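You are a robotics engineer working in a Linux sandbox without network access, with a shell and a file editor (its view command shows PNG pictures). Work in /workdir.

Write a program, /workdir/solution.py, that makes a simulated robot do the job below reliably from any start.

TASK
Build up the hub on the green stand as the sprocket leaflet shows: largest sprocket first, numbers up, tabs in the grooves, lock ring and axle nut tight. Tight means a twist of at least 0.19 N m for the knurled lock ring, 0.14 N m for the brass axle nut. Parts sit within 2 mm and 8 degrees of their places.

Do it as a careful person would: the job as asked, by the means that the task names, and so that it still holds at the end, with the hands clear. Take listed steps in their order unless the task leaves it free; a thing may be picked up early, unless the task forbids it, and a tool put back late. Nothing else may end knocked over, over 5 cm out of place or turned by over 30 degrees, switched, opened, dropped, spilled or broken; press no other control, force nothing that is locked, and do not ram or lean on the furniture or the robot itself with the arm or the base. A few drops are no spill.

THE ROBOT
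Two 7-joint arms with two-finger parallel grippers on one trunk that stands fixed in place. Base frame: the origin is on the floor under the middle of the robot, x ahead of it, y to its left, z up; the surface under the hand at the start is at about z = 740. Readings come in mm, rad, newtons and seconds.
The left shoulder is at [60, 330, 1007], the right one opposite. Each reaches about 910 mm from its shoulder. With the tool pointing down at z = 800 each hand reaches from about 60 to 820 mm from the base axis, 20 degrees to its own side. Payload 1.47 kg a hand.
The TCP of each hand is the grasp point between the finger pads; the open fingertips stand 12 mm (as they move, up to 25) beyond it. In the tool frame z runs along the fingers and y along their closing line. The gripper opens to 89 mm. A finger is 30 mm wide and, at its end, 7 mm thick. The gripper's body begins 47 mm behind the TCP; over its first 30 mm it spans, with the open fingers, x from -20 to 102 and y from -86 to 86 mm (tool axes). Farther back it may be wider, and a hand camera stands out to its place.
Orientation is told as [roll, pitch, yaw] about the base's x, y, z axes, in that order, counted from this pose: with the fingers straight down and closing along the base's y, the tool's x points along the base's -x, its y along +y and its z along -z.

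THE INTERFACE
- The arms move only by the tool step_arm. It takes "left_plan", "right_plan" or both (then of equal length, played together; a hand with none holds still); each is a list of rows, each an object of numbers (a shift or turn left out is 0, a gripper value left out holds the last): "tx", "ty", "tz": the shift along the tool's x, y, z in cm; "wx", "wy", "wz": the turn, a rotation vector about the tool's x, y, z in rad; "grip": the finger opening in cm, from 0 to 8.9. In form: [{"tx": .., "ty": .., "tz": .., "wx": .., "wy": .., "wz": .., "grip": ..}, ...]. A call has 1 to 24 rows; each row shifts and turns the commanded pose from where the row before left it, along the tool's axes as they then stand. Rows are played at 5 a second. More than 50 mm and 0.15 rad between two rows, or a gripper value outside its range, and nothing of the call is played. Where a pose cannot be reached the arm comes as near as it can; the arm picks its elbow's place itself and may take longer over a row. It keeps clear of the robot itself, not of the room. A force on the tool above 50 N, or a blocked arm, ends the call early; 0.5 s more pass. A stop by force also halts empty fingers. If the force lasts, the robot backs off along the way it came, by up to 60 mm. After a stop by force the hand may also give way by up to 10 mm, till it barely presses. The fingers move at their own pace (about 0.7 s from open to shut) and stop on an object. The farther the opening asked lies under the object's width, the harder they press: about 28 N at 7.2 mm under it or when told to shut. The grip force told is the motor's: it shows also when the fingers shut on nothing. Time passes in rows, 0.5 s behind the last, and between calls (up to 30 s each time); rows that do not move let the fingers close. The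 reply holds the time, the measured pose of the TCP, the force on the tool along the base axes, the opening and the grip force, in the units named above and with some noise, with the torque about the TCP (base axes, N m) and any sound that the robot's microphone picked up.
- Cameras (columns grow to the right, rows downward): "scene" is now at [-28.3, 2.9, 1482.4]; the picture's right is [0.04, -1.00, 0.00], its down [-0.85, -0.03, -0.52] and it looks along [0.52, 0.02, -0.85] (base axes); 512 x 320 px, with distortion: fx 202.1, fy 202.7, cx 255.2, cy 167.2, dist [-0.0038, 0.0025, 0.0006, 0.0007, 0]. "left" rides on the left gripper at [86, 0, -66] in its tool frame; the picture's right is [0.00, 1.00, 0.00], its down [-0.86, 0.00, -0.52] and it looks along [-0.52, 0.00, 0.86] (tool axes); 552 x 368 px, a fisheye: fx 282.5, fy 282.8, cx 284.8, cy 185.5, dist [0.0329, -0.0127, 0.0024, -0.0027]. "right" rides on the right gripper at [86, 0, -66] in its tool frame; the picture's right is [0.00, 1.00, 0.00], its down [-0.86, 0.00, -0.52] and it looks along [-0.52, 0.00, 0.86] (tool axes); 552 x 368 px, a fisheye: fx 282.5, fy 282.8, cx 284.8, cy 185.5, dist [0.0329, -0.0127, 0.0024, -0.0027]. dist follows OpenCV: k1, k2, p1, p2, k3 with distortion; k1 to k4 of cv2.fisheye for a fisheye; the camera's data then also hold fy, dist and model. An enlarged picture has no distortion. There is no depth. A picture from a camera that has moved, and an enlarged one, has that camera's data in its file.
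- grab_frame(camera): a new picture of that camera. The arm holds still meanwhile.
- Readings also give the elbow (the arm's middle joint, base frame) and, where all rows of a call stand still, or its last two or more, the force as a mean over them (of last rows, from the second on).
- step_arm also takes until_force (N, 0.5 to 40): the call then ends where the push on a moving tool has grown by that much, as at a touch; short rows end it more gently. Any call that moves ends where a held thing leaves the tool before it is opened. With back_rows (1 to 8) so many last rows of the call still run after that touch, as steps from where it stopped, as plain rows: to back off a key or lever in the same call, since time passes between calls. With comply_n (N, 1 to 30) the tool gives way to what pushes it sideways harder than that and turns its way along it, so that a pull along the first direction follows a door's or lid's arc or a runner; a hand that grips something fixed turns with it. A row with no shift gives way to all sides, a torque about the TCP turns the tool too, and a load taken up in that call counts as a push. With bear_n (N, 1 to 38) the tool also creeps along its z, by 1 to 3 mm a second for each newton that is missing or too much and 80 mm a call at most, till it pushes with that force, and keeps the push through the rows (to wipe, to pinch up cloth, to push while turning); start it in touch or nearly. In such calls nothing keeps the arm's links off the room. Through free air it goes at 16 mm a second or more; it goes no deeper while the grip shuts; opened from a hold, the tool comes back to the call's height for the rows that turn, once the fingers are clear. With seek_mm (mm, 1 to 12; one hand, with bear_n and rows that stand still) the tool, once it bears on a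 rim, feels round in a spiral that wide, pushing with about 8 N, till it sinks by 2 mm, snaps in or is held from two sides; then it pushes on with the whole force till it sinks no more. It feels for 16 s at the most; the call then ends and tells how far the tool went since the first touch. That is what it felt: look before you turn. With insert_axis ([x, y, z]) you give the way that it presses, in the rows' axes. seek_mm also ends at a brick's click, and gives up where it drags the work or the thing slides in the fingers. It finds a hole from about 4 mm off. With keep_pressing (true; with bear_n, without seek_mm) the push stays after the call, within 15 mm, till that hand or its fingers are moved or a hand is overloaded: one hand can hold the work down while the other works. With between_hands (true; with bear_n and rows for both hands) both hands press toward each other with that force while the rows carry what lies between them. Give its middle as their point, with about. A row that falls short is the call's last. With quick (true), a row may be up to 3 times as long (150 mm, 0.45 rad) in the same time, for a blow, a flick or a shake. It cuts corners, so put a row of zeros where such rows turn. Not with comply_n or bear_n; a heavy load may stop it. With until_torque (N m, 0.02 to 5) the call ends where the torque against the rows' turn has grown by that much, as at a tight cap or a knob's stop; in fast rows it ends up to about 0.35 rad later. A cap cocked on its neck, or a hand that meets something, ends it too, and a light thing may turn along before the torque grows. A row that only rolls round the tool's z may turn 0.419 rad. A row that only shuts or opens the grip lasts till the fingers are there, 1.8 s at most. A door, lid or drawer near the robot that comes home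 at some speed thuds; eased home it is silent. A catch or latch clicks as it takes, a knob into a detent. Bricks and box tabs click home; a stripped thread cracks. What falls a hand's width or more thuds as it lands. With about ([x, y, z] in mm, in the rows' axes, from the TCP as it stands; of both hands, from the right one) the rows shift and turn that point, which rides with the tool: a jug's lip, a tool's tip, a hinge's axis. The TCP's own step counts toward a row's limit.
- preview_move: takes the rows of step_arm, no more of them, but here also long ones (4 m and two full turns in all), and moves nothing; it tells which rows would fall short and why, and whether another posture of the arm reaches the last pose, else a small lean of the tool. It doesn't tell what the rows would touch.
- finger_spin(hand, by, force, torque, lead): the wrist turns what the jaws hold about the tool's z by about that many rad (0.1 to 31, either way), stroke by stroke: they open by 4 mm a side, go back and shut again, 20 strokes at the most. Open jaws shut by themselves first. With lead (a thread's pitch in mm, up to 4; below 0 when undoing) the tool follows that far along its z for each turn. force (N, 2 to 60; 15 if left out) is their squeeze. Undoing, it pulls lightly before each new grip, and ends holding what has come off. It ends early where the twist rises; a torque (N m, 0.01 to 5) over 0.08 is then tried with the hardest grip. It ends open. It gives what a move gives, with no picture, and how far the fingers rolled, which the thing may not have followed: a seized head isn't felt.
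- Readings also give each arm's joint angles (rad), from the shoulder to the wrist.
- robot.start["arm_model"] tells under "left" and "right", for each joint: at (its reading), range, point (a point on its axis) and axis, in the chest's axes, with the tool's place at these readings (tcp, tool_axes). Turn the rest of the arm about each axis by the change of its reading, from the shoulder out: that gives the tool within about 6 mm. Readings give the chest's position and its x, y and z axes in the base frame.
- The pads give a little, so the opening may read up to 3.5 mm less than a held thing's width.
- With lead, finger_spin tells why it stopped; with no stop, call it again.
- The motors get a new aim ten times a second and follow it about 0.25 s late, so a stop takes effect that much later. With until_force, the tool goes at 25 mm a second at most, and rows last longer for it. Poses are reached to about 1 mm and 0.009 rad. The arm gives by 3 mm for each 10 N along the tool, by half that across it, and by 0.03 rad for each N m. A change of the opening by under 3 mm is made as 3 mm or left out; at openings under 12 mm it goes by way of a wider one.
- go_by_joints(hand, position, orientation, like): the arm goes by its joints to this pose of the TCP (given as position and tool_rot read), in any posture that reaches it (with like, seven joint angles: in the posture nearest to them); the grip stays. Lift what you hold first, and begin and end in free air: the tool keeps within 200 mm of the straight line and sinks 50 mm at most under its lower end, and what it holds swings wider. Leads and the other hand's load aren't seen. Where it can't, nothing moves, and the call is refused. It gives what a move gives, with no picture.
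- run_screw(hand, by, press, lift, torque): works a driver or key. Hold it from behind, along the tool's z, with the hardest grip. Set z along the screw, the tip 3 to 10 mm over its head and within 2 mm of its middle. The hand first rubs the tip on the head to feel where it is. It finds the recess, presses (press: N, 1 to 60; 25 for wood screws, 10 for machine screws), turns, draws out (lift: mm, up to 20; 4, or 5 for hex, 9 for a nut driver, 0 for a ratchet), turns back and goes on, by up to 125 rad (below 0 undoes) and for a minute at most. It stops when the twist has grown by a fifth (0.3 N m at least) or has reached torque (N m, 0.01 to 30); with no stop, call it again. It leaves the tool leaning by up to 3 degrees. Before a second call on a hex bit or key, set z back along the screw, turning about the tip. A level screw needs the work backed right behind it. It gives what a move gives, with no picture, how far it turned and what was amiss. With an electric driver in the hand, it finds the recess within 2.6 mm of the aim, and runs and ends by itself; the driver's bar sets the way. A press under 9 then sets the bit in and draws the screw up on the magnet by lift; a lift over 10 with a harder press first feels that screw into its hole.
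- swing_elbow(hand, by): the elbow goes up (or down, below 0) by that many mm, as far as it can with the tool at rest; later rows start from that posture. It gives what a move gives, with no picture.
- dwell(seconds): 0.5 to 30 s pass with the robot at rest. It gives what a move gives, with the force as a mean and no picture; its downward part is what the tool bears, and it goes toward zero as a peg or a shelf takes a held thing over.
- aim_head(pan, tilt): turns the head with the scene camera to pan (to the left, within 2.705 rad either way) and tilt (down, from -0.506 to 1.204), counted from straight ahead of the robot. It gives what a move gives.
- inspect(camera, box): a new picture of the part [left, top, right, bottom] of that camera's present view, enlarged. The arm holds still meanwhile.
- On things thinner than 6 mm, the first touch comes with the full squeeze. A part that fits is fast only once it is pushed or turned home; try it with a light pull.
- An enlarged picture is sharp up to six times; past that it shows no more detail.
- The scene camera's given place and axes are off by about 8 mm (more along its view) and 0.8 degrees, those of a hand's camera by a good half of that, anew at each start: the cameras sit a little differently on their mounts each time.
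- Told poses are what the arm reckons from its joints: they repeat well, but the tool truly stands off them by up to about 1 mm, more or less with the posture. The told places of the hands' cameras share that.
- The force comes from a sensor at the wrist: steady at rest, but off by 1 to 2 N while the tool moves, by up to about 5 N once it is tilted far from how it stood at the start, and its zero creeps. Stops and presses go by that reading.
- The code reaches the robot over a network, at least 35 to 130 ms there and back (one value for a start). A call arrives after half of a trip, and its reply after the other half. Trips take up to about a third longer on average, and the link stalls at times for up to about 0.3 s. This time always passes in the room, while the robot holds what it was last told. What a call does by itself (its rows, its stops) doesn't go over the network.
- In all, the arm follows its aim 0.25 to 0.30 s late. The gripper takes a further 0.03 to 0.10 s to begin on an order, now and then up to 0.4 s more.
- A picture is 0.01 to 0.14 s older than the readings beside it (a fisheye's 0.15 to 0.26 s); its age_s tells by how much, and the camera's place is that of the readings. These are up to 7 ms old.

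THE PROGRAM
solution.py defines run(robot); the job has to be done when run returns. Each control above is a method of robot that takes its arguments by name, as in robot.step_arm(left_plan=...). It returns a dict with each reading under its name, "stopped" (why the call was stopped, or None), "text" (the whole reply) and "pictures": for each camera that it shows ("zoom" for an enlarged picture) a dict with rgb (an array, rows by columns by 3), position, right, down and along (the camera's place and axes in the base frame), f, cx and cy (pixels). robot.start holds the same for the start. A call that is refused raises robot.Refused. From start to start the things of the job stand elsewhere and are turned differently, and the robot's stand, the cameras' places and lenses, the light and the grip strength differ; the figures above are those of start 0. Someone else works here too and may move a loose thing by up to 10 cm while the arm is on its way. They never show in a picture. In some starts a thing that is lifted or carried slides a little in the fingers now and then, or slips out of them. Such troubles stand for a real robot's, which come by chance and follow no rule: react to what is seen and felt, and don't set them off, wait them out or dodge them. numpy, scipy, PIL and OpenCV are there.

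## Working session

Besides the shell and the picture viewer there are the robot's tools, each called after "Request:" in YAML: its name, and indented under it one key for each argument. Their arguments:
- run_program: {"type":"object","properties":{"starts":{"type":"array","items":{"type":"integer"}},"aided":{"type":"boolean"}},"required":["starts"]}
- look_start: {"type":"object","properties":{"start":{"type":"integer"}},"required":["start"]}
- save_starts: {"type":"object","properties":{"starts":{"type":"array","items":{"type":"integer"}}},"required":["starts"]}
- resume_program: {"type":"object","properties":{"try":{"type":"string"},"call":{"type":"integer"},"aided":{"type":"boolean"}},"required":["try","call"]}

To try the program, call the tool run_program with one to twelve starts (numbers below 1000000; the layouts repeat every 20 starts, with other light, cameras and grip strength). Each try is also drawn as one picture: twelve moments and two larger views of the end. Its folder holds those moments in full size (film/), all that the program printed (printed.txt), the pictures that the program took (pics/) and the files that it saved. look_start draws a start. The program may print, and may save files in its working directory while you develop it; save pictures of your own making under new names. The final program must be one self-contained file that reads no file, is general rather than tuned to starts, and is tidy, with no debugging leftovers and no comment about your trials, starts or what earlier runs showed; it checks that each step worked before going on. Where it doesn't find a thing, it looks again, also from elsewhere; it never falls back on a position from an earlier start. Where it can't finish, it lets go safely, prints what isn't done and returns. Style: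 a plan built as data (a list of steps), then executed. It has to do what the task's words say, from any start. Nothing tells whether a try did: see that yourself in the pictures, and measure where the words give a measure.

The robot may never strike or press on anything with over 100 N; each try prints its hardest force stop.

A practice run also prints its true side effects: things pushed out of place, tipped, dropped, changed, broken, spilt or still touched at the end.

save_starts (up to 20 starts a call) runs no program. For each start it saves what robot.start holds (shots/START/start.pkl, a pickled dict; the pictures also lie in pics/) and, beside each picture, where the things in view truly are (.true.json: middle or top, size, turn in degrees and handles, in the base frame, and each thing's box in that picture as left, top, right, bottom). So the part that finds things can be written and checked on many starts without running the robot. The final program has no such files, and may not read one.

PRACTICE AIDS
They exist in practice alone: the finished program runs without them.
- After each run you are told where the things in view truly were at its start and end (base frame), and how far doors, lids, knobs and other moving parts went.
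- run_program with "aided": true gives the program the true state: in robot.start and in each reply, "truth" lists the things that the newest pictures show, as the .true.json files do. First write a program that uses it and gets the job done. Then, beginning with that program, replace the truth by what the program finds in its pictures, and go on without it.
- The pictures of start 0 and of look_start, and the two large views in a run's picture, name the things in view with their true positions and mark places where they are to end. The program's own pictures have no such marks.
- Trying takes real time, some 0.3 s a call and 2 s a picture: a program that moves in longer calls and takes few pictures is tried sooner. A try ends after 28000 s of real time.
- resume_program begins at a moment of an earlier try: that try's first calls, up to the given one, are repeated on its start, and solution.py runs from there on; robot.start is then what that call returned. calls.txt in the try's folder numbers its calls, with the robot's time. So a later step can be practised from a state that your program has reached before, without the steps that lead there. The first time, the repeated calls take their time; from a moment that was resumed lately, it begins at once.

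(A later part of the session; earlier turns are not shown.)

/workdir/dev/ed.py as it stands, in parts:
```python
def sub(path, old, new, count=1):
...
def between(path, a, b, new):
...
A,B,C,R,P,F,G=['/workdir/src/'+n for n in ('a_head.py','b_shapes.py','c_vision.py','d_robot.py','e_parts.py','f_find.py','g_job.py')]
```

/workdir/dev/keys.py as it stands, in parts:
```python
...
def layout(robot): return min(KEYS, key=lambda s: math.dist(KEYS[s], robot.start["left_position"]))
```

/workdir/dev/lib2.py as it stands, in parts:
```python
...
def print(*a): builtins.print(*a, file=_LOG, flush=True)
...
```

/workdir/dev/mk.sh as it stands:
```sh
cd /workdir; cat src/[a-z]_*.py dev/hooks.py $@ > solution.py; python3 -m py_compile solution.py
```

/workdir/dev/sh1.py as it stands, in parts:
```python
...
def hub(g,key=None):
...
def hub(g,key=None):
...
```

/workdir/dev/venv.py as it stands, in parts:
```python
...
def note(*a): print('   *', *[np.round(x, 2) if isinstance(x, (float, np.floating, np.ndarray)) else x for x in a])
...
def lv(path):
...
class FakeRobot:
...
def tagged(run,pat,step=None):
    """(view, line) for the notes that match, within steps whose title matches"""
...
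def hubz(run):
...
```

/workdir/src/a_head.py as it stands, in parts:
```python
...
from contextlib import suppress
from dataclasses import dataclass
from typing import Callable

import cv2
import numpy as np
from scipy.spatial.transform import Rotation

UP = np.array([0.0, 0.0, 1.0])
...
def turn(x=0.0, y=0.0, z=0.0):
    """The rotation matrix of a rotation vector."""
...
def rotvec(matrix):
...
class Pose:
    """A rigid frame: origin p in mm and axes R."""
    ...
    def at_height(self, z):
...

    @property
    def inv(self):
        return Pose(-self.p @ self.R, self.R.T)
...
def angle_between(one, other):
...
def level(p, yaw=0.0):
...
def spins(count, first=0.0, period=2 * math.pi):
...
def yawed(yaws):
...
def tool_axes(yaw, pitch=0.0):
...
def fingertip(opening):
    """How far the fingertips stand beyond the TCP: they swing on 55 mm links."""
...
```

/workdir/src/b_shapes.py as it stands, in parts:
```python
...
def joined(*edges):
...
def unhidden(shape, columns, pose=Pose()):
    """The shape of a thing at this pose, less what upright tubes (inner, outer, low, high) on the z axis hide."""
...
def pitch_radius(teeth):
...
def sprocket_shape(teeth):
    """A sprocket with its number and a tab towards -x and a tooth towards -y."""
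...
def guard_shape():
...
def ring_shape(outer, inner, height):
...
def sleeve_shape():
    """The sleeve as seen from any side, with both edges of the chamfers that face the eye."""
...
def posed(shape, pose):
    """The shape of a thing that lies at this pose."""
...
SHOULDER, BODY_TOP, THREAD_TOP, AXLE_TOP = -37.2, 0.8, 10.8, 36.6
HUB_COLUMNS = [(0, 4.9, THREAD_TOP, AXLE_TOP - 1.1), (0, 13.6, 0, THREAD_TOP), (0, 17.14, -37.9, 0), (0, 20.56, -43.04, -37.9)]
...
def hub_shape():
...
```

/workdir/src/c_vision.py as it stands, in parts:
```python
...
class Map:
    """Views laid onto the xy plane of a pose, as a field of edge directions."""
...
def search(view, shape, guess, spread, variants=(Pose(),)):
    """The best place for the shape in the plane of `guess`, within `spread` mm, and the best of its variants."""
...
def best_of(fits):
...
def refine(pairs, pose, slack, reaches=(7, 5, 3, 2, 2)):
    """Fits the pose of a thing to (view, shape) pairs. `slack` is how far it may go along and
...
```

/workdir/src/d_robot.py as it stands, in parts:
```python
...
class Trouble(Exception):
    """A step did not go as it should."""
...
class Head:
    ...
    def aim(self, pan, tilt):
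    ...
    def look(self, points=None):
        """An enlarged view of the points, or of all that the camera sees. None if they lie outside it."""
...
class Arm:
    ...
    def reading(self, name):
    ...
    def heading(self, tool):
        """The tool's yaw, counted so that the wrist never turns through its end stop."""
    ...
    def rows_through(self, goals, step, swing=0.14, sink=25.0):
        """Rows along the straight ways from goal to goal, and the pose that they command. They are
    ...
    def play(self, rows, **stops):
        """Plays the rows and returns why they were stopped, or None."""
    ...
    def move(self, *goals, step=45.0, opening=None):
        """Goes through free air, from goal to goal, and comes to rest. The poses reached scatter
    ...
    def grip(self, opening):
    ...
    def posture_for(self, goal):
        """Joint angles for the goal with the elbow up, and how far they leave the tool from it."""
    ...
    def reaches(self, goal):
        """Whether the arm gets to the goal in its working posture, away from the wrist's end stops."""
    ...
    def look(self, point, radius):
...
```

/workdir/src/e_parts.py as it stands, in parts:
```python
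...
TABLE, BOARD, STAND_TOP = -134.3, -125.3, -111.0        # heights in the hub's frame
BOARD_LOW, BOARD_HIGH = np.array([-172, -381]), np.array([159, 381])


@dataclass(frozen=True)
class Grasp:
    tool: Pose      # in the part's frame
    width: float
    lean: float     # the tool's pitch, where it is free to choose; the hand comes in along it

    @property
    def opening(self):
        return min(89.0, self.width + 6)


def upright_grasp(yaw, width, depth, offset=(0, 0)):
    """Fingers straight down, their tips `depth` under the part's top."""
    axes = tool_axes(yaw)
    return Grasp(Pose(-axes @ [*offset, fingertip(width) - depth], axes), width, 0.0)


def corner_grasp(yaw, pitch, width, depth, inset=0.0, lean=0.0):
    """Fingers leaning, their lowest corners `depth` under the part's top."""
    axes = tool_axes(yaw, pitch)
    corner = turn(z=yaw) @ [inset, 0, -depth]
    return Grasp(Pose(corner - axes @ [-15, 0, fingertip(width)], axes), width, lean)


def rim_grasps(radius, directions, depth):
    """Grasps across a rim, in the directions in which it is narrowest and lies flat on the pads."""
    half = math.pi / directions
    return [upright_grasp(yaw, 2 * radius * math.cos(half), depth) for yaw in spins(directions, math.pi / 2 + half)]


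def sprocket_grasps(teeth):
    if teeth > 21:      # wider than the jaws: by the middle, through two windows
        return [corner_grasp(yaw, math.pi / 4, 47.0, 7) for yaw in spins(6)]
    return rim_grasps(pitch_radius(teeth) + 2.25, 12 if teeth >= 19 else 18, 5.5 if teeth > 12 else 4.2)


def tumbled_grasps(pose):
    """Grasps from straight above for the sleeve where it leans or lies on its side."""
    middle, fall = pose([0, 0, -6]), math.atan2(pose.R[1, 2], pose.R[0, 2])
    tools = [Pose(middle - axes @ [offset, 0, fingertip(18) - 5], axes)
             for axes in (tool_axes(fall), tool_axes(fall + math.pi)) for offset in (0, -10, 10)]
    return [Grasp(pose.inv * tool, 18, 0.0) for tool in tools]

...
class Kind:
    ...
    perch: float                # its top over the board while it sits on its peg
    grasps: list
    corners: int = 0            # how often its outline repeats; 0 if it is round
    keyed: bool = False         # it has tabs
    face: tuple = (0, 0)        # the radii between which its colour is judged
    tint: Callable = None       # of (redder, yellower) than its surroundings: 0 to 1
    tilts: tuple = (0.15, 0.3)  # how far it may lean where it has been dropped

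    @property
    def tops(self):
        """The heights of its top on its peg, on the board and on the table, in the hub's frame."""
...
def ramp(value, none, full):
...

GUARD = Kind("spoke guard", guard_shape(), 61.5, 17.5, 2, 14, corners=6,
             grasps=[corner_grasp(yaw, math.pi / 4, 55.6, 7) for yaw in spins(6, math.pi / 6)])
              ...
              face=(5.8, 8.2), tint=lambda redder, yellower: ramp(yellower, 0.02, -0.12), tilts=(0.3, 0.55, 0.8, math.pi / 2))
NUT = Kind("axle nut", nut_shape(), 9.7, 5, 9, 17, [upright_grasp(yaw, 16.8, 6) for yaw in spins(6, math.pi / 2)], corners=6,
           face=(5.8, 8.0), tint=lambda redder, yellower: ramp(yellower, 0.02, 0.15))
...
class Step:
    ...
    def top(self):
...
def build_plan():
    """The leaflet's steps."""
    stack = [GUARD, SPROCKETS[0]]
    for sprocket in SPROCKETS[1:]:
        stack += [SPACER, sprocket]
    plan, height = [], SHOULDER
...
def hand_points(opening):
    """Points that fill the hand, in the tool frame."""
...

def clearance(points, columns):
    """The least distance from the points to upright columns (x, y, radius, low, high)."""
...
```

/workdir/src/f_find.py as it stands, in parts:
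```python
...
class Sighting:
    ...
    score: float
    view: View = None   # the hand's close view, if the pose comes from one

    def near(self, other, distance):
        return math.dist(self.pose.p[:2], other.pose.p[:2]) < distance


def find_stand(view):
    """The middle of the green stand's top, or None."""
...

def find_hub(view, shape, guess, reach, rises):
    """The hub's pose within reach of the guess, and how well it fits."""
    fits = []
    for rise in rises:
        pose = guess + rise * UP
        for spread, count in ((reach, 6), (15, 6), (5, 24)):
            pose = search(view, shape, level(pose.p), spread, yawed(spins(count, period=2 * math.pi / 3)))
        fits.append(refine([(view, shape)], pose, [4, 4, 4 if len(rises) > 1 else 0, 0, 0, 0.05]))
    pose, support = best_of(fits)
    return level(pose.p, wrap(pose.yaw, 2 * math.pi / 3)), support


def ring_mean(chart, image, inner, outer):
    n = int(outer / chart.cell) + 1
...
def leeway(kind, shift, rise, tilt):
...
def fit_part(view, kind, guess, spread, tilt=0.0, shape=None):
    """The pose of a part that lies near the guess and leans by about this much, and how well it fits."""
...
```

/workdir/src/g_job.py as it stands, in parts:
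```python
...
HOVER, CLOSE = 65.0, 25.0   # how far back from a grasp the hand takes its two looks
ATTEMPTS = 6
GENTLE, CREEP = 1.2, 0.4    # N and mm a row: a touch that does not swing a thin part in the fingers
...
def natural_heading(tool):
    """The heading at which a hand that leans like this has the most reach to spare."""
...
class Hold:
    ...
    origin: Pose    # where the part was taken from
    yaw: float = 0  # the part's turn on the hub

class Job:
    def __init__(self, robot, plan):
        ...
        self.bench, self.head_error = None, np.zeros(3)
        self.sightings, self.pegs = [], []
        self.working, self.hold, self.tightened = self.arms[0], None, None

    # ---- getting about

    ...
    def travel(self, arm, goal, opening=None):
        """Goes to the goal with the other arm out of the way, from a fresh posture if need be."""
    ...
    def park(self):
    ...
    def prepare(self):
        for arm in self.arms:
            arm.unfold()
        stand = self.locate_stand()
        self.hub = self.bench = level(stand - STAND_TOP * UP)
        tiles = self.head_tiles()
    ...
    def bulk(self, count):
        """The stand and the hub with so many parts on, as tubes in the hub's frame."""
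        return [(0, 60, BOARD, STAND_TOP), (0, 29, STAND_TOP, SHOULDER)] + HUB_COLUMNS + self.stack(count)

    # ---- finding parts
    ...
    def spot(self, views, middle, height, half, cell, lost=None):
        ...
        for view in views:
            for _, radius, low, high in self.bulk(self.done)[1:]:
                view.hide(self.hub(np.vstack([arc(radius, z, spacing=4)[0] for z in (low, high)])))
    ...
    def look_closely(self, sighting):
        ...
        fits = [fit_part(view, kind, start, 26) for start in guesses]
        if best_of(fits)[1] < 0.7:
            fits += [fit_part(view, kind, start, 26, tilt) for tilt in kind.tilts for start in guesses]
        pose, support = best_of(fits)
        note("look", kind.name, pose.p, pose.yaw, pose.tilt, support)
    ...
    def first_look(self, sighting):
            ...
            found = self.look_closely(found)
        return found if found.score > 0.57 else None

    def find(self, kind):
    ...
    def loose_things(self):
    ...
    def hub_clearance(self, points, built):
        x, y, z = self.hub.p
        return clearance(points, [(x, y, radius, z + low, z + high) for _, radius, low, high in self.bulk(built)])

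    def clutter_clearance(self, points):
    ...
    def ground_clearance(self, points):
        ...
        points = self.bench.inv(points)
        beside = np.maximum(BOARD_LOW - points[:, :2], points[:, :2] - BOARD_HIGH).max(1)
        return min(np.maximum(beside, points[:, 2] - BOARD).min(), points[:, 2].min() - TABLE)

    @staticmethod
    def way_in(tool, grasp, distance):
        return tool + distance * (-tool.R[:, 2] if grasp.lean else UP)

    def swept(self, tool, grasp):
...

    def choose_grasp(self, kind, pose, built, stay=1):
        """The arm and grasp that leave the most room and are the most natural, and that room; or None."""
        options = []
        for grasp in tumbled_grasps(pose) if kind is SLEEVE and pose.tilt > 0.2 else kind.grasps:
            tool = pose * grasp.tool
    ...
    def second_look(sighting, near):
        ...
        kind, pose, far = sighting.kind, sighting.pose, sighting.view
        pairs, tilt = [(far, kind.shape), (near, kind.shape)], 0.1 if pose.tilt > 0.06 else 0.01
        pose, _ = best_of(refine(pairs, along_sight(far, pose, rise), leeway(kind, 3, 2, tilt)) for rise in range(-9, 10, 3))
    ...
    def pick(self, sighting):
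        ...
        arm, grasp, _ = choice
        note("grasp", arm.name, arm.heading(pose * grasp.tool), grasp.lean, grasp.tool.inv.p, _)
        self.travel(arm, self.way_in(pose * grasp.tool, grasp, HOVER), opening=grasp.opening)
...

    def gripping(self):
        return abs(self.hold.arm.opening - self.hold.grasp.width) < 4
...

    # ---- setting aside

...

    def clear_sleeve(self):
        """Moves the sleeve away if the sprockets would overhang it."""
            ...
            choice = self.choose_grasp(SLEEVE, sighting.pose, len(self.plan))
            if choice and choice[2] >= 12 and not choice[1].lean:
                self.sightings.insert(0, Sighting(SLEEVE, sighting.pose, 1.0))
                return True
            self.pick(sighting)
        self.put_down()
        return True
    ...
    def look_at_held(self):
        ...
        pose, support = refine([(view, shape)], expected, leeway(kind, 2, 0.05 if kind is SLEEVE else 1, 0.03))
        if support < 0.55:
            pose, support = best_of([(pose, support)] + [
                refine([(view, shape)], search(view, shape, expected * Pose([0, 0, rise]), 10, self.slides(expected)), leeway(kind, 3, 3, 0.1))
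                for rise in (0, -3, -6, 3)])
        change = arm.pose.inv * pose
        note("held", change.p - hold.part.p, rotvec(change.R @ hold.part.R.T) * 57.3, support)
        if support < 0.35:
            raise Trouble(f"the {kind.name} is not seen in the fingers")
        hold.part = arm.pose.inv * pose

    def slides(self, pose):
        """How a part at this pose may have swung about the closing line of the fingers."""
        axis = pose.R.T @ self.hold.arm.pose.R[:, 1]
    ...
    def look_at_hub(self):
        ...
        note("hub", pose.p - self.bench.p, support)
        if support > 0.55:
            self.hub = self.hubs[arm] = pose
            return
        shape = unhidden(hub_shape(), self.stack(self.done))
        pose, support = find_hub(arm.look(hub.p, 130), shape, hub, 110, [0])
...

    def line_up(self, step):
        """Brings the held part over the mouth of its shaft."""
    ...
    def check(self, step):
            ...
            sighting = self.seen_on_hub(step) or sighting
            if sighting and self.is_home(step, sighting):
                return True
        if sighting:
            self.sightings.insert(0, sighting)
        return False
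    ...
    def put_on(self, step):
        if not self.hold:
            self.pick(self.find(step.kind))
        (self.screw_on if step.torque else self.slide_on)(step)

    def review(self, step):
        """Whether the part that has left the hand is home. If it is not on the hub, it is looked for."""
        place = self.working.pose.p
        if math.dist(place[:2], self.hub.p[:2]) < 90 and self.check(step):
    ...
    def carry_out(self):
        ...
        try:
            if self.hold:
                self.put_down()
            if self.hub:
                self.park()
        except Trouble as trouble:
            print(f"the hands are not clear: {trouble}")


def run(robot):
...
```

```bash
cd /workdir && cat > /tmp/e.py <<'EOF'
exec(open('/workdir/dev/ed.py').read())
# ---- parts
between(P,'@dataclass(frozen=True)\nclass Grasp','def tumbled_grasps','''@dataclass(frozen=True)
class Grasp:
    tool: Pose              # in the part's frame
    width: float
    slanted: bool = False   # the hand comes in along its fingers, not from straight above
    handicap: float = 0.0

    @property
    def opening(self):
        return min(89.0, self.width + 6)


def upright_grasp(yaw, width, depth, offset=0.0):
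    """Fingers straight down, their tips `depth` under the part's top."""
    axes = tool_axes(yaw)
    return Grasp(Pose(-axes @ [offset, 0, fingertip(width) - depth], axes), width, handicap=0.3 * abs(offset))


def corner_grasp(yaw, pitch, width, depth, inset=0.0, **more):
    """Fingers leaning, their lowest corners `depth` under the part's top."""
    axes = tool_axes(yaw, pitch)
    corner = turn(z=yaw) @ [inset, 0, -depth]
    return Grasp(Pose(corner - axes @ [-15, 0, fingertip(width)], axes), width, **more)


def rim_grasps(radius, directions, depth):
    """Grasps across a rim, in the directions in which it is narrowest and lies flat on the pads. With
    nothing under the part the fingers are upright; on a surface only their corners get low enough."""
    half = math.pi / directions
    yaws, width = spins(directions, math.pi / 2 + half), 2 * radius * math.cos(half)
    return dict(grasps=[upright_grasp(yaw, width, depth) for yaw in yaws],
                low_grasps=[corner_grasp(yaw, 0.22, width, 4) for yaw in yaws])


def window_grasps(width, first):
    """Grasps by the middle, through two windows, for what is wider than the jaws."""
    return dict(grasps=[corner_grasp(yaw, math.pi / 4, width, 7) for yaw in spins(6, first)],
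                low_grasps=[corner_grasp(yaw, 0.35, width, 4, 1.5) for yaw in spins(6, first)])


''')
sub(P,"[Grasp(pose.inv * tool, 18, 0.0) for tool in tools]","[Grasp(pose.inv * tool, 18, handicap=0.3 * abs((tool.inv(middle))[0])) for tool in tools]")
between(P,'    grasps: list\n','    @property\n    def tops','''    grasps: list
    low_grasps: list = None     # for when it is off its peg, if those differ
    corners: int = 0            # how often its outline repeats; 0 if it is round
    keyed: bool = False         # it has tabs, and a number by one of them
    face: tuple = (0, 0)        # the radii between which its colour is judged, or its number is printed
    tint: Callable = None       # of (redder, yellower) than its surroundings: 0 to 1
    tilts: tuple = (0.15, 0.3, 0.5, 0.7)    # how far it may lean where it has been dropped

''')
between(P,'GUARD = Kind(','NUT = Kind','''def sprocket(teeth):
    radius, root = pitch_radius(teeth) + 2.25, pitch_radius(teeth) - 4.05
    grasps = window_grasps(47.0, 0) if teeth > 21 else rim_grasps(radius, 12 if teeth >= 19 else 18, 5.5 if teeth > 12 else 4.2)
    middle, half = root - 2.35 if teeth >= 19 else (15.6 + root) / 2, min(2.2, (root - 15.6) / 4)
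    return Kind(f"{teeth}-tooth sprocket", sprocket_shape(teeth), radius, 15.6, 2, 14, **grasps,
                corners=teeth, keyed=True, face=(middle - half, middle + half))


GUARD = Kind("spoke guard", guard_shape(), 61.5, 17.5, 2, 14, **window_grasps(55.6, math.pi / 6), corners=6)
SPROCKETS = [sprocket(teeth) for teeth in (28, 24, 21, 19, 17, 15, 13, 12)]
SPACER = Kind("spacer ring", ring_shape(21.0, 17.5, 2.3), 21, 17.5, 2.85, 12.9, **rim_grasps(21, 18, 3.7),
              face=(18, 20.5), tint=lambda redder, yellower: ramp(redder, 0.1, 0.3))
LOCK_RING = Kind("lock ring", ring_shape(20.87, 14.72, 8.6), 21, 14.7, 9, 17, rim_grasps(21, 12, 6)["grasps"],
                 face=(15.5, 20), tint=lambda redder, yellower: ramp(yellower, 0, -0.15))
SLEEVE = Kind("sleeve", sleeve_shape(), 9, 5.3, 12, 17,
              [upright_grasp(yaw, 18, 8, offset) for offset in (0, -10, 10) for yaw in spins(24)]
              + [corner_grasp(yaw, pitch, 18, 10, 4, slanted=True, handicap=3.5 + 8 * pitch) for pitch in (0.25, 0.45) for yaw in spins(24)],
              face=(5.8, 8.2), tint=lambda redder, yellower: ramp(yellower, 0.02, -0.12), tilts=(0.3, 0.55, 0.8, math.pi / 2))
''')
sub(P,"    for sprocket in SPROCKETS[1:]:\n        stack += [SPACER, sprocket]","    for kind in SPROCKETS[1:]:\n        stack += [SPACER, kind]")
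sub(P,"def clearance(points, columns):",'''def box_clearance(points, low, high, top):
    """The least distance from the points to a box with these corners that stands on the table."""
    beside = np.maximum(low - points[:, :2], points[:, :2] - high).max(1)
    return np.maximum(beside, points[:, 2] - top).min()


def clearance(points, columns):''')
sub(P,"BOARD_LOW, BOARD_HIGH = np.array([-172, -381]), np.array([159, 381])","BOARD_LOW, BOARD_HIGH, STAND_HALF = np.array([-172, -381]), np.array([159, 381]), 57")
# ---- find
sub(F,'''    view: View = None   # the hand's close view, if the pose comes from one
''','''    view: View = None   # the hand's close view, if the pose comes from one
    reversed: bool = False

    @property
    def shape(self):
        return posed(self.kind.shape, Pose(R=np.diag([1, -1, 1]))) if self.reversed else self.kind.shape
''')
between(F,'def find_hub(','def ring_mean','''def find_hub(view, shape, guess, reach, rises):
    """The hub's pose within reach of the guess, and how well it fits."""
    fits = []
    for rise in rises:
        pose = guess + rise * UP
        for spread, count in ((reach, 6), (15, 6), (5, 60)):
            yaws = spins(count, -math.pi / 3, 2 * math.pi / 3)
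            pose = search(view, shape, level(pose.p, guess.yaw), spread, yawed(yaws))
        fits.append(refine([(view, shape)], pose, [4, 4, 4 if len(rises) > 1 else 0, 0, 0, 0.05]))
    return best_of(fits)


''')
open(F,'a').write('''

def ink(view, kind, pose):
    """How much dark print there is at the place of a sprocket's number, as a share of the metal's brightness."""
    inner, outer = kind.face
    chart = Map([view], pose * Pose([-(inner + outer) / 2, 0, 0]), 6, 0.15)
    grey = cv2.GaussianBlur(chart.rgb.mean(2), (0, 0), 1.2)
    metal = cv2.morphologyEx(grey, cv2.MORPH_CLOSE, np.ones((15, 15)))
    middle, rows, columns = chart.half[0], *(int(share * (outer - inner) / chart.cell) for share in (0.7, 0.5))
    return ((metal - grey) / (metal + 10))[middle - rows:middle + rows + 1, middle - columns:middle + columns + 1].mean()


def with_side_told(sighting):
    """A sprocket that shows no number is upside down, so its outline is fitted again as a mirror image."""
    kind, view, pose = sighting.kind, sighting.view, sighting.pose
    if not kind.keyed or max(ink(view, kind, pose * spin) for spin in yawed(spins(3))) > 0.07:
        return sighting
    back = Sighting(kind, pose, sighting.score, view, reversed=True)
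    pose = search(view, back.shape, pose, 1.5, yawed(spins(2 * kind.corners)))
    back.pose, _ = refine([(view, back.shape)], pose, leeway(kind, 1, 1, 0.02))
    return back
''')
# ---- job
sub(G,"ATTEMPTS = 6","ATTEMPTS = 10")
sub(G,"    yaw: float = 0  # the part's turn on the hub","    reversed: bool  # its number faces away from the hand\n    yaw: float = 0  # the part's turn on the hub")
sub(G,"        self.sightings, self.pegs = [], []\n","        self.sightings, self.pegs = [], []\n        self.places = []                    # of the fitted parts, in the hub's frame\n        self.tried = []                     # the tool's poses at the picks of this step\n")
sub(G,'''        """The stand and the hub with so many parts on, as tubes in the hub's frame."""
        return [(0, 60, BOARD, STAND_TOP), (0, 29, STAND_TOP, SHOULDER)] + HUB_COLUMNS + self.stack(count)
''','''        """The hub with so many parts on, as tubes in its frame."""
        return [(0, 29, STAND_TOP, SHOULDER)] + HUB_COLUMNS + self.stack(count)

    def assembly_shape(self):
        """The hub with the parts that are on it."""
        stack = self.stack(self.done)
        shapes = [unhidden(posed(step.kind.shape, place), HUB_COLUMNS + stack[k + 1:])
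                  for k, (step, place) in enumerate(zip(self.plan, self.places))] + [unhidden(hub_shape(), stack)]
        return lambda eye: joined(*[shape(eye) for shape in shapes])
''')
sub(G,"self.bulk(self.done)[1:]","self.bulk(self.done)")
sub(G,'''        if best_of(fits)[1] < 0.7:
            fits += [fit_part(view, kind, start, 26, tilt) for tilt in kind.tilts for start in guesses]
''','''        for tilt in kind.tilts:
            if best_of(fits)[1] < (0.7 if tilt < 0.2 or kind is SLEEVE else 0.75):
                fits += [fit_part(view, kind, start, 26, tilt) for start in guesses]
''')
sub(G,"                    return found\n                duds","                    return with_side_told(found)\n                duds")
sub(G,'''        return clearance(points, [(x, y, radius, z + low, z + high) for _, radius, low, high in self.bulk(built)])
''','''        return min(clearance(points, [(x, y, radius, z + low, z + high) for _, radius, low, high in self.bulk(built)]),
                   box_clearance(self.hub.inv(points), -STAND_HALF, STAND_HALF, STAND_TOP))
''')
sub(G,'''        beside = np.maximum(BOARD_LOW - points[:, :2], points[:, :2] - BOARD_HIGH).max(1)
        return min(np.maximum(beside, points[:, 2] - BOARD).min(), points[:, 2].min() - TABLE)
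''','''        return min(box_clearance(points, BOARD_LOW, BOARD_HIGH, BOARD), points[:, 2].min() - TABLE)
''')
sub(G,"if grasp.lean else UP)","if grasp.slanted else UP)")
sub(G,'''    def choose_grasp(self''','''    def on_peg(self, kind, pose):
        return abs(pose.p[2] - self.hub.p[2] - kind.tops[0]) < 3 and pose.tilt < 0.06

    def grasps_for(self, kind, pose):
        if kind is SLEEVE and pose.tilt > 0.2:
            return tumbled_grasps(pose)
        return kind.low_grasps if kind.low_grasps and (self.tried or not self.on_peg(kind, pose)) else kind.grasps

    def choose_grasp(self''')
sub(G,"        for grasp in tumbled_grasps(pose) if kind is SLEEVE and pose.tilt > 0.2 else kind.grasps:","        for grasp in self.grasps_for(kind, pose):")
sub(G,'''            for arm in self.arms:
                cost = 2 * abs(arm.side * arm.heading(tool) - natural_heading(tool)) + 0.03 * max(0.0, -arm.side * pose.p[1])
                cost += 8 * grasp.lean + 0.3 * abs(grasp.tool.inv.p[0]) + stay * (arm is not self.working)
''','''            failures = sum(math.dist(tool.p, old.p) < 20 and angle_between(tool, old) < 0.3 for old in self.tried)
            for arm in self.arms:
                cost = 2 * abs(arm.side * arm.heading(tool) - natural_heading(tool)) + 0.03 * max(0.0, -arm.side * pose.p[1])
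                cost += grasp.handicap + 3 * failures + stay * (arm is not self.working)
''')
sub(G,"pairs, tilt = [(far, kind.shape), (near, kind.shape)],","pairs, tilt = [(far, sighting.shape), (near, sighting.shape)],")
between(G,'        note("grasp", arm.name','    def gripping','''        note("grasp", arm.name, arm.heading(pose * grasp.tool), grasp.tool.inv.p, _, 'REVERSED' * sighting.reversed)
        self.tried.append(pose * grasp.tool)
        self.travel(arm, self.way_in(pose * grasp.tool, grasp, HOVER), opening=grasp.opening)
        arm.move(self.way_in(pose * grasp.tool, grasp, CLOSE))
        pose = self.second_look(sighting, arm.look(pose.p, kind.radius + 9))
        arm.move(self.way_in(pose * grasp.tool, grasp, 14))
        self.close_on(arm, kind, grasp, pose)
        self.hold = Hold(arm, kind, grasp, arm.pose.inv * pose, pose, sighting.reversed)
        if self.on_peg(kind, pose):
            self.pegs.append((*pose.p[:2], min(kind.radius, 24), 0, pose.p[2]))
        if self.feel(arm.aim + 10 * UP, 12):
            raise Trouble(f"the {kind.name} does not come free")
        arm.move(self.way_in(arm.aim, grasp, HOVER - 10))

    @staticmethod
    def close_on(arm, kind, grasp, pose):
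        arm.feel(pose * grasp.tool, 3)
        short = (pose.inv * arm.pose).p[2] - grasp.tool.p[2]
        width = arm.grip(grasp.width - 8)
        note("closed", short, width - grasp.width, arm.reading("wrist_force"))
        if not -3.5 < width - grasp.width < 2:
            raise Trouble(f"the fingers did not close on the {kind.name} as they should")

''')
between(G,'    # ---- setting aside','    def clear_sleeve','''    # ---- turning over

    def meeting(self, taker):
        """The tool's pose that stands the held part on edge between the arms, and the other hand's
        grasp from behind it, with its fingers across those of the first."""
        hold, giver, options = self.hold, self.hold.arm, []
        behind = Pose([0, 0, -hold.kind.height], turn(x=math.pi))
        across = [abs((hold.part * behind * grasp.tool).R[1, 1]) for grasp in hold.kind.grasps]
        for spin in spins(36):
            part = Pose([500, 0, self.hub.p[2] + 200], turn(x=-giver.side * math.pi / 2) @ turn(z=spin))
            for grasp in [grasp for grasp, cosine in zip(hold.kind.grasps, across) if cosine < min(across) + 0.1]:
                tools = {giver: part * hold.part.inv, taker: part * behind * grasp.tool}
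                if all(abs(tool.R[2, 1]) < 0.98 for tool in tools.values()):
                    cost = sum(3 * tool.R[2, 2] - tool.R[2, 0] for tool in tools.values())
                    options.append((cost, tools, grasp, part * behind))
        for _, tools, grasp, part in sorted(options, key=lambda option: option[0]):
            if all(arm.reaches(tool + arm.side * np.array([0, out, 0])) for arm, tool in tools.items() for out in (0, 150)):
                return tools[giver], grasp, part
        raise Trouble(f"the hands cannot meet to turn the {hold.kind.name} over")

    def turn_over(self):
        """Passes the part to the other hand, which takes it from its other side."""
        old, kind, giver = self.hold, self.hold.kind, self.hold.arm
        taker = next(arm for arm in self.arms if arm is not giver)
        tool, grasp, pose = self.meeting(taker)
        out, idle, opening = pose.R[:, 2], taker, grasp.opening
        note("meet", giver.posture_for(tool)[0], taker.posture_for(pose * grasp.tool)[0])
        self.travel(giver, tool)
        try:
            taker.move(pose * grasp.tool + 150 * out, pose * grasp.tool + CLOSE * out, opening=opening)
            view = taker.look(pose.p, kind.radius + 15)
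            seen = Sighting(kind, *best_of(fit_part(view, kind, pose, 8, tilt) for tilt in (0, 0.15)), view)
            if seen.score < 0.45:
                raise Trouble(f"the {kind.name} is not seen in the {giver.name} hand")
            seen = with_side_told(seen)
            note("behind", (pose.inv * seen.pose).p, rotvec((pose.inv * seen.pose).R), seen.score, seen.reversed)
            grasp = min(kind.grasps, key=lambda other: angle_between(seen.pose * other.tool, taker.aim))
            taker.move(seen.pose * grasp.tool + 14 * out)
            self.close_on(taker, kind, grasp, seen.pose)
            self.hold = Hold(taker, kind, grasp, taker.pose.inv * seen.pose, old.origin, seen.reversed)
            self.working, idle, opening = taker, giver, old.grasp.opening
        finally:
            idle.grip(opening)
            idle.move(idle.aim.at_height(idle.aim.p[2]) + [0, idle.side * 30, 0], step=10)
            idle.move(Pose([idle.aim.p[0], idle.side * 170, idle.aim.p[2]], idle.aim.R), idle.parking)
        self.working.move(self.viewpoint_free())

    # ---- setting aside

    def free_spots(self):
        """The tool's poses that have the held part, as it is turned now, on free pieces of the board."""
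        hold, arm, things = self.hold, self.hold.arm, self.loose_things()
        lying = arm.aim * hold.part
        foot = lying([0, 0, -hold.kind.height]) - hold.kind.radius * math.sin(lying.tilt) * UP
        spots = [self.bench([x, y, BOARD]) for x in np.arange(BOARD_LOW[0] + 35, BOARD_HIGH[0] - 60, 15)
                 for y in range(-300, 301, 15) if 180 < math.hypot(x, y) < 300]
        spots.sort(key=lambda spot: 0.02 * np.linalg.norm(spot - foot) - min(clearance(spot[None], things), hold.kind.radius + 25))
        for spot in spots:
            tool = arm.aim + (spot - foot)
            if clearance(spot[None], things) > hold.kind.radius and arm.reaches(tool):
                if self.room(self.swept(tool, hold.grasp), [0, 0], self.done) > 6:
                    yield tool

    def put_down(self, tools):
        """Sets the held part down with the first of these poses of the tool that the arm gets to."""
        hold, arm = self.hold, self.hold.arm
        for tool in tools:
            with suppress(OutOfReach):
                self.travel(arm, tool + 25 * UP)
                self.feel(tool + -2 * UP, 3, step=1.5)
                self.sightings.insert(0, Sighting(hold.kind, arm.pose * hold.part, 1.0))
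                return self.let_go()
        raise Trouble(f"there is no free place for the {hold.kind.name}")

    def put_back(self):
        """Sets the held part down where it was taken from, or else on a free place."""
        self.put_down(chain([self.hold.origin * self.hold.part.inv], self.free_spots()))

''')
sub(G,"        self.working.move(self.viewpoint_free())\n","")
sub(G,"idle.aim.at_height(idle.aim.p[2]) + [0","idle.aim + [0")
sub(G,"not choice[1].lean:","not choice[1].slanted:")
sub(G,"            self.pick(sighting)\n        self.put_down()","            self.pick(sighting)\n        self.put_down(self.free_spots())")
between(G,'        if support > 0.55:\n            self.hub = self.hubs[arm] = pose\n            return\n        shape = unhidden(hub_shape()','    def line_up','''        if support < 0.55:
            whole, clear = find_hub(arm.look(hub.p, 130), self.assembly_shape(), hub, 110, [0])
            note("whole hub", whole.p - hub.p, whole.yaw - hub.yaw, clear)
            if clear < 0.4:
                raise Trouble("the hub is not seen clearly")
            if math.dist(whole.p, hub.p) > 4:
                self.hub, self.hubs = whole, {each: whole * hub.inv * old for each, old in self.hubs.items()}
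                raise Trouble("the hub is not where it was")
        if support > 0.55 or math.dist(pose.p, hub.p) < 1.5:
            self.hub = self.hubs[arm] = pose

''')
sub(G,'''            if sighting and self.is_home(step, sighting):
                return True
''','''            if sighting and self.is_home(step, sighting):
                self.places.append(level([0, 0, step.top], (self.hub.inv * sighting.pose).yaw))
                return True
''')
sub(G,'''            self.pick(self.find(step.kind))
        (self.screw_on''','''            self.pick(self.find(step.kind))
        if self.hold.reversed:
            self.turn_over()
        if self.hold.reversed:
            raise Trouble(f"the number of the {step.kind.name} is not seen")
        (self.screw_on''')
sub(G,'''        for arm in self.arms:
            arm.missed.clear()
''','''        self.tried.clear()
        for arm in self.arms:
            arm.missed.clear()
''')
sub(G,'''        try:
            if self.hold:
                self.put_down()
            if self.hub:
                self.park()
        except Trouble as trouble:
            print(f"the hands are not clear: {trouble}")
''','''        if self.hold:
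            self.attempt(self.put_back)
        if self.hub:
            self.attempt(self.park)
''')
sub(A,"from dataclasses import dataclass\n","from dataclasses import dataclass\nfrom itertools import chain\n")
EOF
cat dev/ed.py; python3 /tmp/e.py && cat > /tmp/x.py <<'EOF'
exec(open('dev/venv.py').read())
job=Job(FakeRobot(0),build_plan()); job.hub=job.bench=level([435,0,874])
for kind in (SPROCKETS[0],SPROCKETS[2],SPROCKETS[7]):
  for fam in (kind.grasps,kind.low_grasps):
    for a in (0,1):
        g=fam[1]; job.hold=Hold(job.arms[a],kind,g,g.tool.inv,Pose(),True); t=time.time()
        tool,gr,part=job.meeting(job.arms[1-a]); B=part*gr.tool
        print(kind.name,a,job.arms[a].posture_for(tool)[0],job.arms[1-a].posture_for(B)[0],tool.R[:,2],B.R[:,2],round(time.time()-t,1), np.linalg.norm(tool(hand_points(g.width))[:,None]-B(hand_points(gr.width)),axis=2).min().round(1))
# hub relocation
r='034_start107'; H=hubz(r); job.hub=level(H); job.done=12; job.places=[level([0,0,s.top]) for s in job.plan[:12]]
v=tagged(r,'hub','12 spacer')[0][0]; n=[int(re.findall(r'v(\d+)',f)[0]) for f in sorted(glob.glob(f'runs/{r}/v*.pkl')) if lv(f).f<520 and np.allclose(lv(f).z['tool'][0],v.z['tool'][0],atol=.5)]
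print(n); v=lv(f'runs/{r}/v{n[0]:03d}.pkl'); sh=job.assembly_shape()
for d,y in (((0,0,0),0),((60,-50,0),0.4),((-30,80,0),-0.7)):
    t=time.time(); p,s=find_hub(v,sh,level(H+d,y),110,[0]); print(p.p-H,p.yaw,s,time.time()-t)
EOF
python3 /tmp/x.py
```

```text
def sub(path, old, new, count=1):
    s=open(path).read(); assert old in s, (path, old[:60]); open(path,'w').write(s.replace(old,new,count))
def between(path, a, b, new):
    s=open(path).read(); i=s.index(a); j=s.index(b,i) if b else len(s); open(path,'w').write(s[:i]+new+s[j:])
A,B,C,R,P,F,G=['/workdir/src/'+n for n in ('a_head.py','b_shapes.py','c_vision.py','d_robot.py','e_parts.py','f_find.py','g_job.py')]
28-tooth sprocket 0 [ 0.86 -0.25 -0.3   2.29  0.95  0.46  1.14] [ 0.5   0.26 -0.3   1.61  0.94  1.6   1.86] [ 0.35 -0.71 -0.61] [-0.35  0.71 -0.61] 0.1 10.6
28-tooth sprocket 1 [ 0.85 -0.26 -0.3   2.29  0.95  0.46  1.15] [ 0.5   0.26 -0.3   1.61  0.95  1.6   1.86] [ 0.35  0.71 -0.61] [-0.35 -0.71 -0.61] 0.1 10.6
28-tooth sprocket 0 [ 0.41  0.26 -0.3   1.9   1.39  1.67  2.04] [ 0.66 -0.05 -0.3   1.97  0.84  1.06  1.56] [-0.3  -0.94 -0.17] [ 0.    0.71 -0.71] 0.1 6.8
28-tooth sprocket 1 [ 0.63 -0.15 -0.3   2.35  1.8   0.94 -0.18] [ 0.66 -0.04 -0.3   1.97  0.84  1.06  1.56] [ 0.3   0.94 -0.17] [-0.   -0.71 -0.71] 0.1 6.8
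21-tooth sprocket 0 [ 0.49  0.11 -0.3   2.19  1.72  1.45 -1.16] [ 0.48  0.11 -0.3   2.19  1.71  1.46 -2.74] [ 0. -1. -0.] [-0.  1.  0.] 0.2 40.1
21-tooth sprocket 1 [ 0.48  0.11 -0.3   2.19  1.72  1.45 -2.74] [ 0.48  0.11 -0.3   2.19  1.71  1.46 -1.16] [ 0.  1. -0.] [-0. -1.  0.] 0.2 40.1
21-tooth sprocket 0 [ 0.54  0.02 -0.3   2.32  1.94  1.29 -1.08] [ 0.48  0.11 -0.3   2.19  1.71  1.46 -2.56] [ 0.21 -0.98  0.06] [-0.  1.  0.] 0.1 31.6
21-tooth sprocket 1 [ 0.54  0.02 -0.3   2.32  1.94  1.29 -1.08] [ 0.48  0.11 -0.3   2.19  1.71  1.46 -2.56] [0.21 0.98 0.06] [-0. -1.  0.] 0.1 31.6
12-tooth sprocket 0 [ 0.46  0.1  -0.3   2.2   1.7   1.47 -1.25] [ 0.45  0.1  -0.3   2.2   1.7   1.48 -2.65] [ 0. -1. -0.] [-0.  1.  0.] 0.2 11.0
12-tooth sprocket 1 [ 0.46  0.1  -0.3   2.2   1.7   1.47 -2.65] [ 0.45  0.1  -0.3   2.2   1.7   1.47 -1.25] [ 0.  1. -0.] [-0. -1.  0.] 0.2 11.0
12-tooth sprocket 0 [ 0.5   0.04 -0.3   2.33  1.94  1.39 -1.36] [ 0.45  0.1  -0.3   2.2   1.7   1.48 -2.65] [ 0.19 -0.98  0.11] [-0.  1.  0.] 0.1 5.9
12-tooth sprocket 1 [ 0.5   0.04 -0.3   2.33  1.94  1.39 -1.36] [ 0.45  0.1  -0.3   2.2   1.7   1.47 -2.65] [0.19 0.98 0.11] [-0. -1.  0.] 0.1 5.9
[405]
[-0.22  0.32  0.  ] 0.0008275003510048025 0.7506291212670939 2.5077342987060547
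[-0.22  0.32  0.  ] 0.0008664029355754959 0.7497801085731767 2.5154054164886475
[-0.22  0.32  0.  ] 0.0008676402196361876 0.7493894018320015 2.4842169284820557
```

```bash
cd /workdir && cat > /tmp/e.py <<'EOF'
exec(open('/workdir/dev/ed.py').read())
sub(G,"        across = [abs((hold.part * behind * grasp.tool).R[1, 1]) for grasp in hold.kind.grasps]\n",
"""        gaps = [cdist(hand_points(hold.grasp.width), (hold.part * behind * grasp.tool)(hand_points(grasp.opening))).min()
                for grasp in hold.kind.grasps]
""")
sub(G,"[grasp for grasp, cosine in zip(hold.kind.grasps, across) if cosine < min(across) + 0.1]","[grasp for grasp, gap in zip(hold.kind.grasps, gaps) if gap > 0.8 * max(gaps)]")
sub(A,"from scipy.spatial.transform","from scipy.spatial.distance import cdist\nfrom scipy.spatial.transform")
EOF
python3 /tmp/e.py; sed -i '/^# hub relocation/,$d' /tmp/x.py; python3 /tmp/x.py | cut -c1-200 | awk 'NR%2'; cat > dev/t9.py <<'EOF'

def subplan(kinds):
    full, plan, height = build_plan(), [], SHOULDER
    for kind in kinds:
        step = [s for s in full if s.kind is kind][0]; full.remove(step)
        if step.mouth == BODY_TOP: step = Step(step.kind, BODY_TOP, height); height += step.kind.height
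        plan.append(step)
    return plan + full

def finish(job):
    job.fit(job.plan[job.done]); job.done += 1
    pending = [step.kind for step in job.plan[job.done:]]
    job.sightings = [s for s in job.sightings if s.kind in pending]; job.tried.clear()

def lay(job, x, y):
    hold = job.hold; lying = hold.arm.aim * hold.part
    goal = level(job.bench([x, y, BOARD + hold.kind.height]), lying.yaw)
    job.put_down([goal * turn_ * hold.part.inv for turn_ in yawed([0, 1, -1, 2, -2, 3]) if hold.arm.reaches(goal * turn_ * hold.part.inv)])

def run(robot):
    K = {k.corners: k for k in SPROCKETS}; L = layout(robot)
    if L in (0, 1):
        kinds = [K[n] for n in ((28, 21, 12) if L == 0 else (24, 17, 13))]
        job = Job(robot, subplan(kinds)); job.prepare()
        for kind in kinds:
            note('=====', job.done, kind.name)
            job.pick(job.find(kind)); job.attempt(job.turn_over)
            if L == 1 and kind is not K[24] and job.hold:
                job.choose_turn(); job.travel(job.hold.arm, job.viewpoint()); lay(job, 0, -325)
            finish(job)
        job.park(); return
    kind = {5: K[24], 7: K[28], 9: GUARD}[L]
    job = Job(robot, subplan([K[24], kind] if L != 5 else [kind])); job.prepare()
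    if L != 5: finish(job)
    job.pick(job.find(kind))
    if L != 5:
        job.choose_turn(); job.travel(job.hold.arm, job.viewpoint())
    lay(job, 0, -322 if L != 5 else -328)
    w, first = kind.grasps[0].width, math.pi / 6 * (kind is GUARD)
    for pitch, inset in [(0.22, 3), (0.3, 1.5), (0.3, 3), (0.38, 0), (0.38, 2), (0.55, 0), (0.785, 0), (0.22, 4.5), (0.3, 0), (0.22, 3), (0.3, 1.5), (0.55, 0), (0.785, 0)]:
        kind.low_grasps[:] = [corner_grasp(yaw, pitch, w, 4, inset) for yaw in spins(6, first)]
        job.tried.clear()
        s = job.find(kind); pose = s.pose
        arm, grasp, _ = job.choose_grasp(kind, pose, job.done, stay=10)
        job.travel(arm, job.way_in(pose * grasp.tool, grasp, HOVER), opening=grasp.opening)
        arm.move(job.way_in(pose * grasp.tool, grasp, CLOSE))
        pose = job.second_look(s, arm.look(pose.p, kind.radius + 9))
        arm.move(job.way_in(pose * grasp.tool, grasp, 14))
        arm.feel(pose * grasp.tool, 3); base = arm.aim
        out = [pose.tilt, arm.pose([-15, 0, fingertip(arm.opening)])[2] - pose.p[2], arm.reading("wrist_force")[2]]
        arm.grip(grasp.width - 8)
        out += [arm.opening - grasp.width, arm.pose.p[2] - base.p[2], arm.reading("wrist_force")[2], float(arm.reading("finger_force"))]
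        arm.aim = Pose(arm.pose.p, base.R)
        rows, arm.aim = arm.rows_through([base + 12 * UP], 3); st = arm.play(rows + [{}] * 8)
        out += [arm.opening - grasp.width, float(arm.reading("finger_force"))]
        v = arm.look(pose.p, kind.radius + 9); q, sup = fit_part(v, kind, pose + 10 * UP, 5)
        note('EXP', kind.corners, pitch, inset, np.array(out), q.p[2] - pose.p[2], q.tilt, sup, st and st[:60])
        arm.aim = Pose(arm.pose.p, base.R)
        arm.feel(base + 0.5 * UP, 3); arm.grip(grasp.opening); arm.aim = Pose(arm.pose.p, base.R); arm.move(arm.aim + 30 * UP)
        job.sightings.insert(0, Sighting(kind, pose, 1.0))
EOF
sh dev/mk.sh dev/keys.py dev/t9.py
```

```text
28-tooth sprocket 0 [ 0.86 -0.25 -0.3   2.29  0.95  0.46  1.14] [ 0.5   0.26 -0.3   1.61  0.94  1.6   1.86] [ 0.35 -0.71 -0.61] [-0.35  0.71 -0.61] 0.4 10.6
28-tooth sprocket 0 [ 0.41  0.26 -0.3   1.9   1.39  1.67  2.04] [ 0.66 -0.05 -0.3   1.97  0.84  1.06  1.56] [-0.3  -0.94 -0.17] [ 0.    0.71 -0.71] 0.3 6.8
21-tooth sprocket 0 [ 0.49  0.11 -0.3   2.19  1.72  1.45 -1.16] [ 0.48  0.11 -0.3   2.19  1.71  1.46 -2.74] [ 0. -1. -0.] [-0.  1.  0.] 0.6 40.1
21-tooth sprocket 0 [ 0.54  0.02 -0.3   2.32  1.94  1.29 -1.08] [ 0.48  0.11 -0.3   2.19  1.71  1.46 -2.56] [ 0.21 -0.98  0.06] [-0.  1.  0.] 0.5 31.6
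12-tooth sprocket 0 [ 0.46  0.1  -0.3   2.2   1.7   1.47 -1.25] [ 0.45  0.1  -0.3   2.2   1.7   1.48 -2.65] [ 0. -1. -0.] [-0.  1.  0.] 0.9 11.0
12-tooth sprocket 0 [ 0.5   0.04 -0.3   2.33  1.94  1.39 -1.36] [ 0.45  0.1  -0.3   2.2   1.7   1.48 -2.65] [ 0.19 -0.98  0.11] [-0.  1.  0.] 0.7 5.9
```

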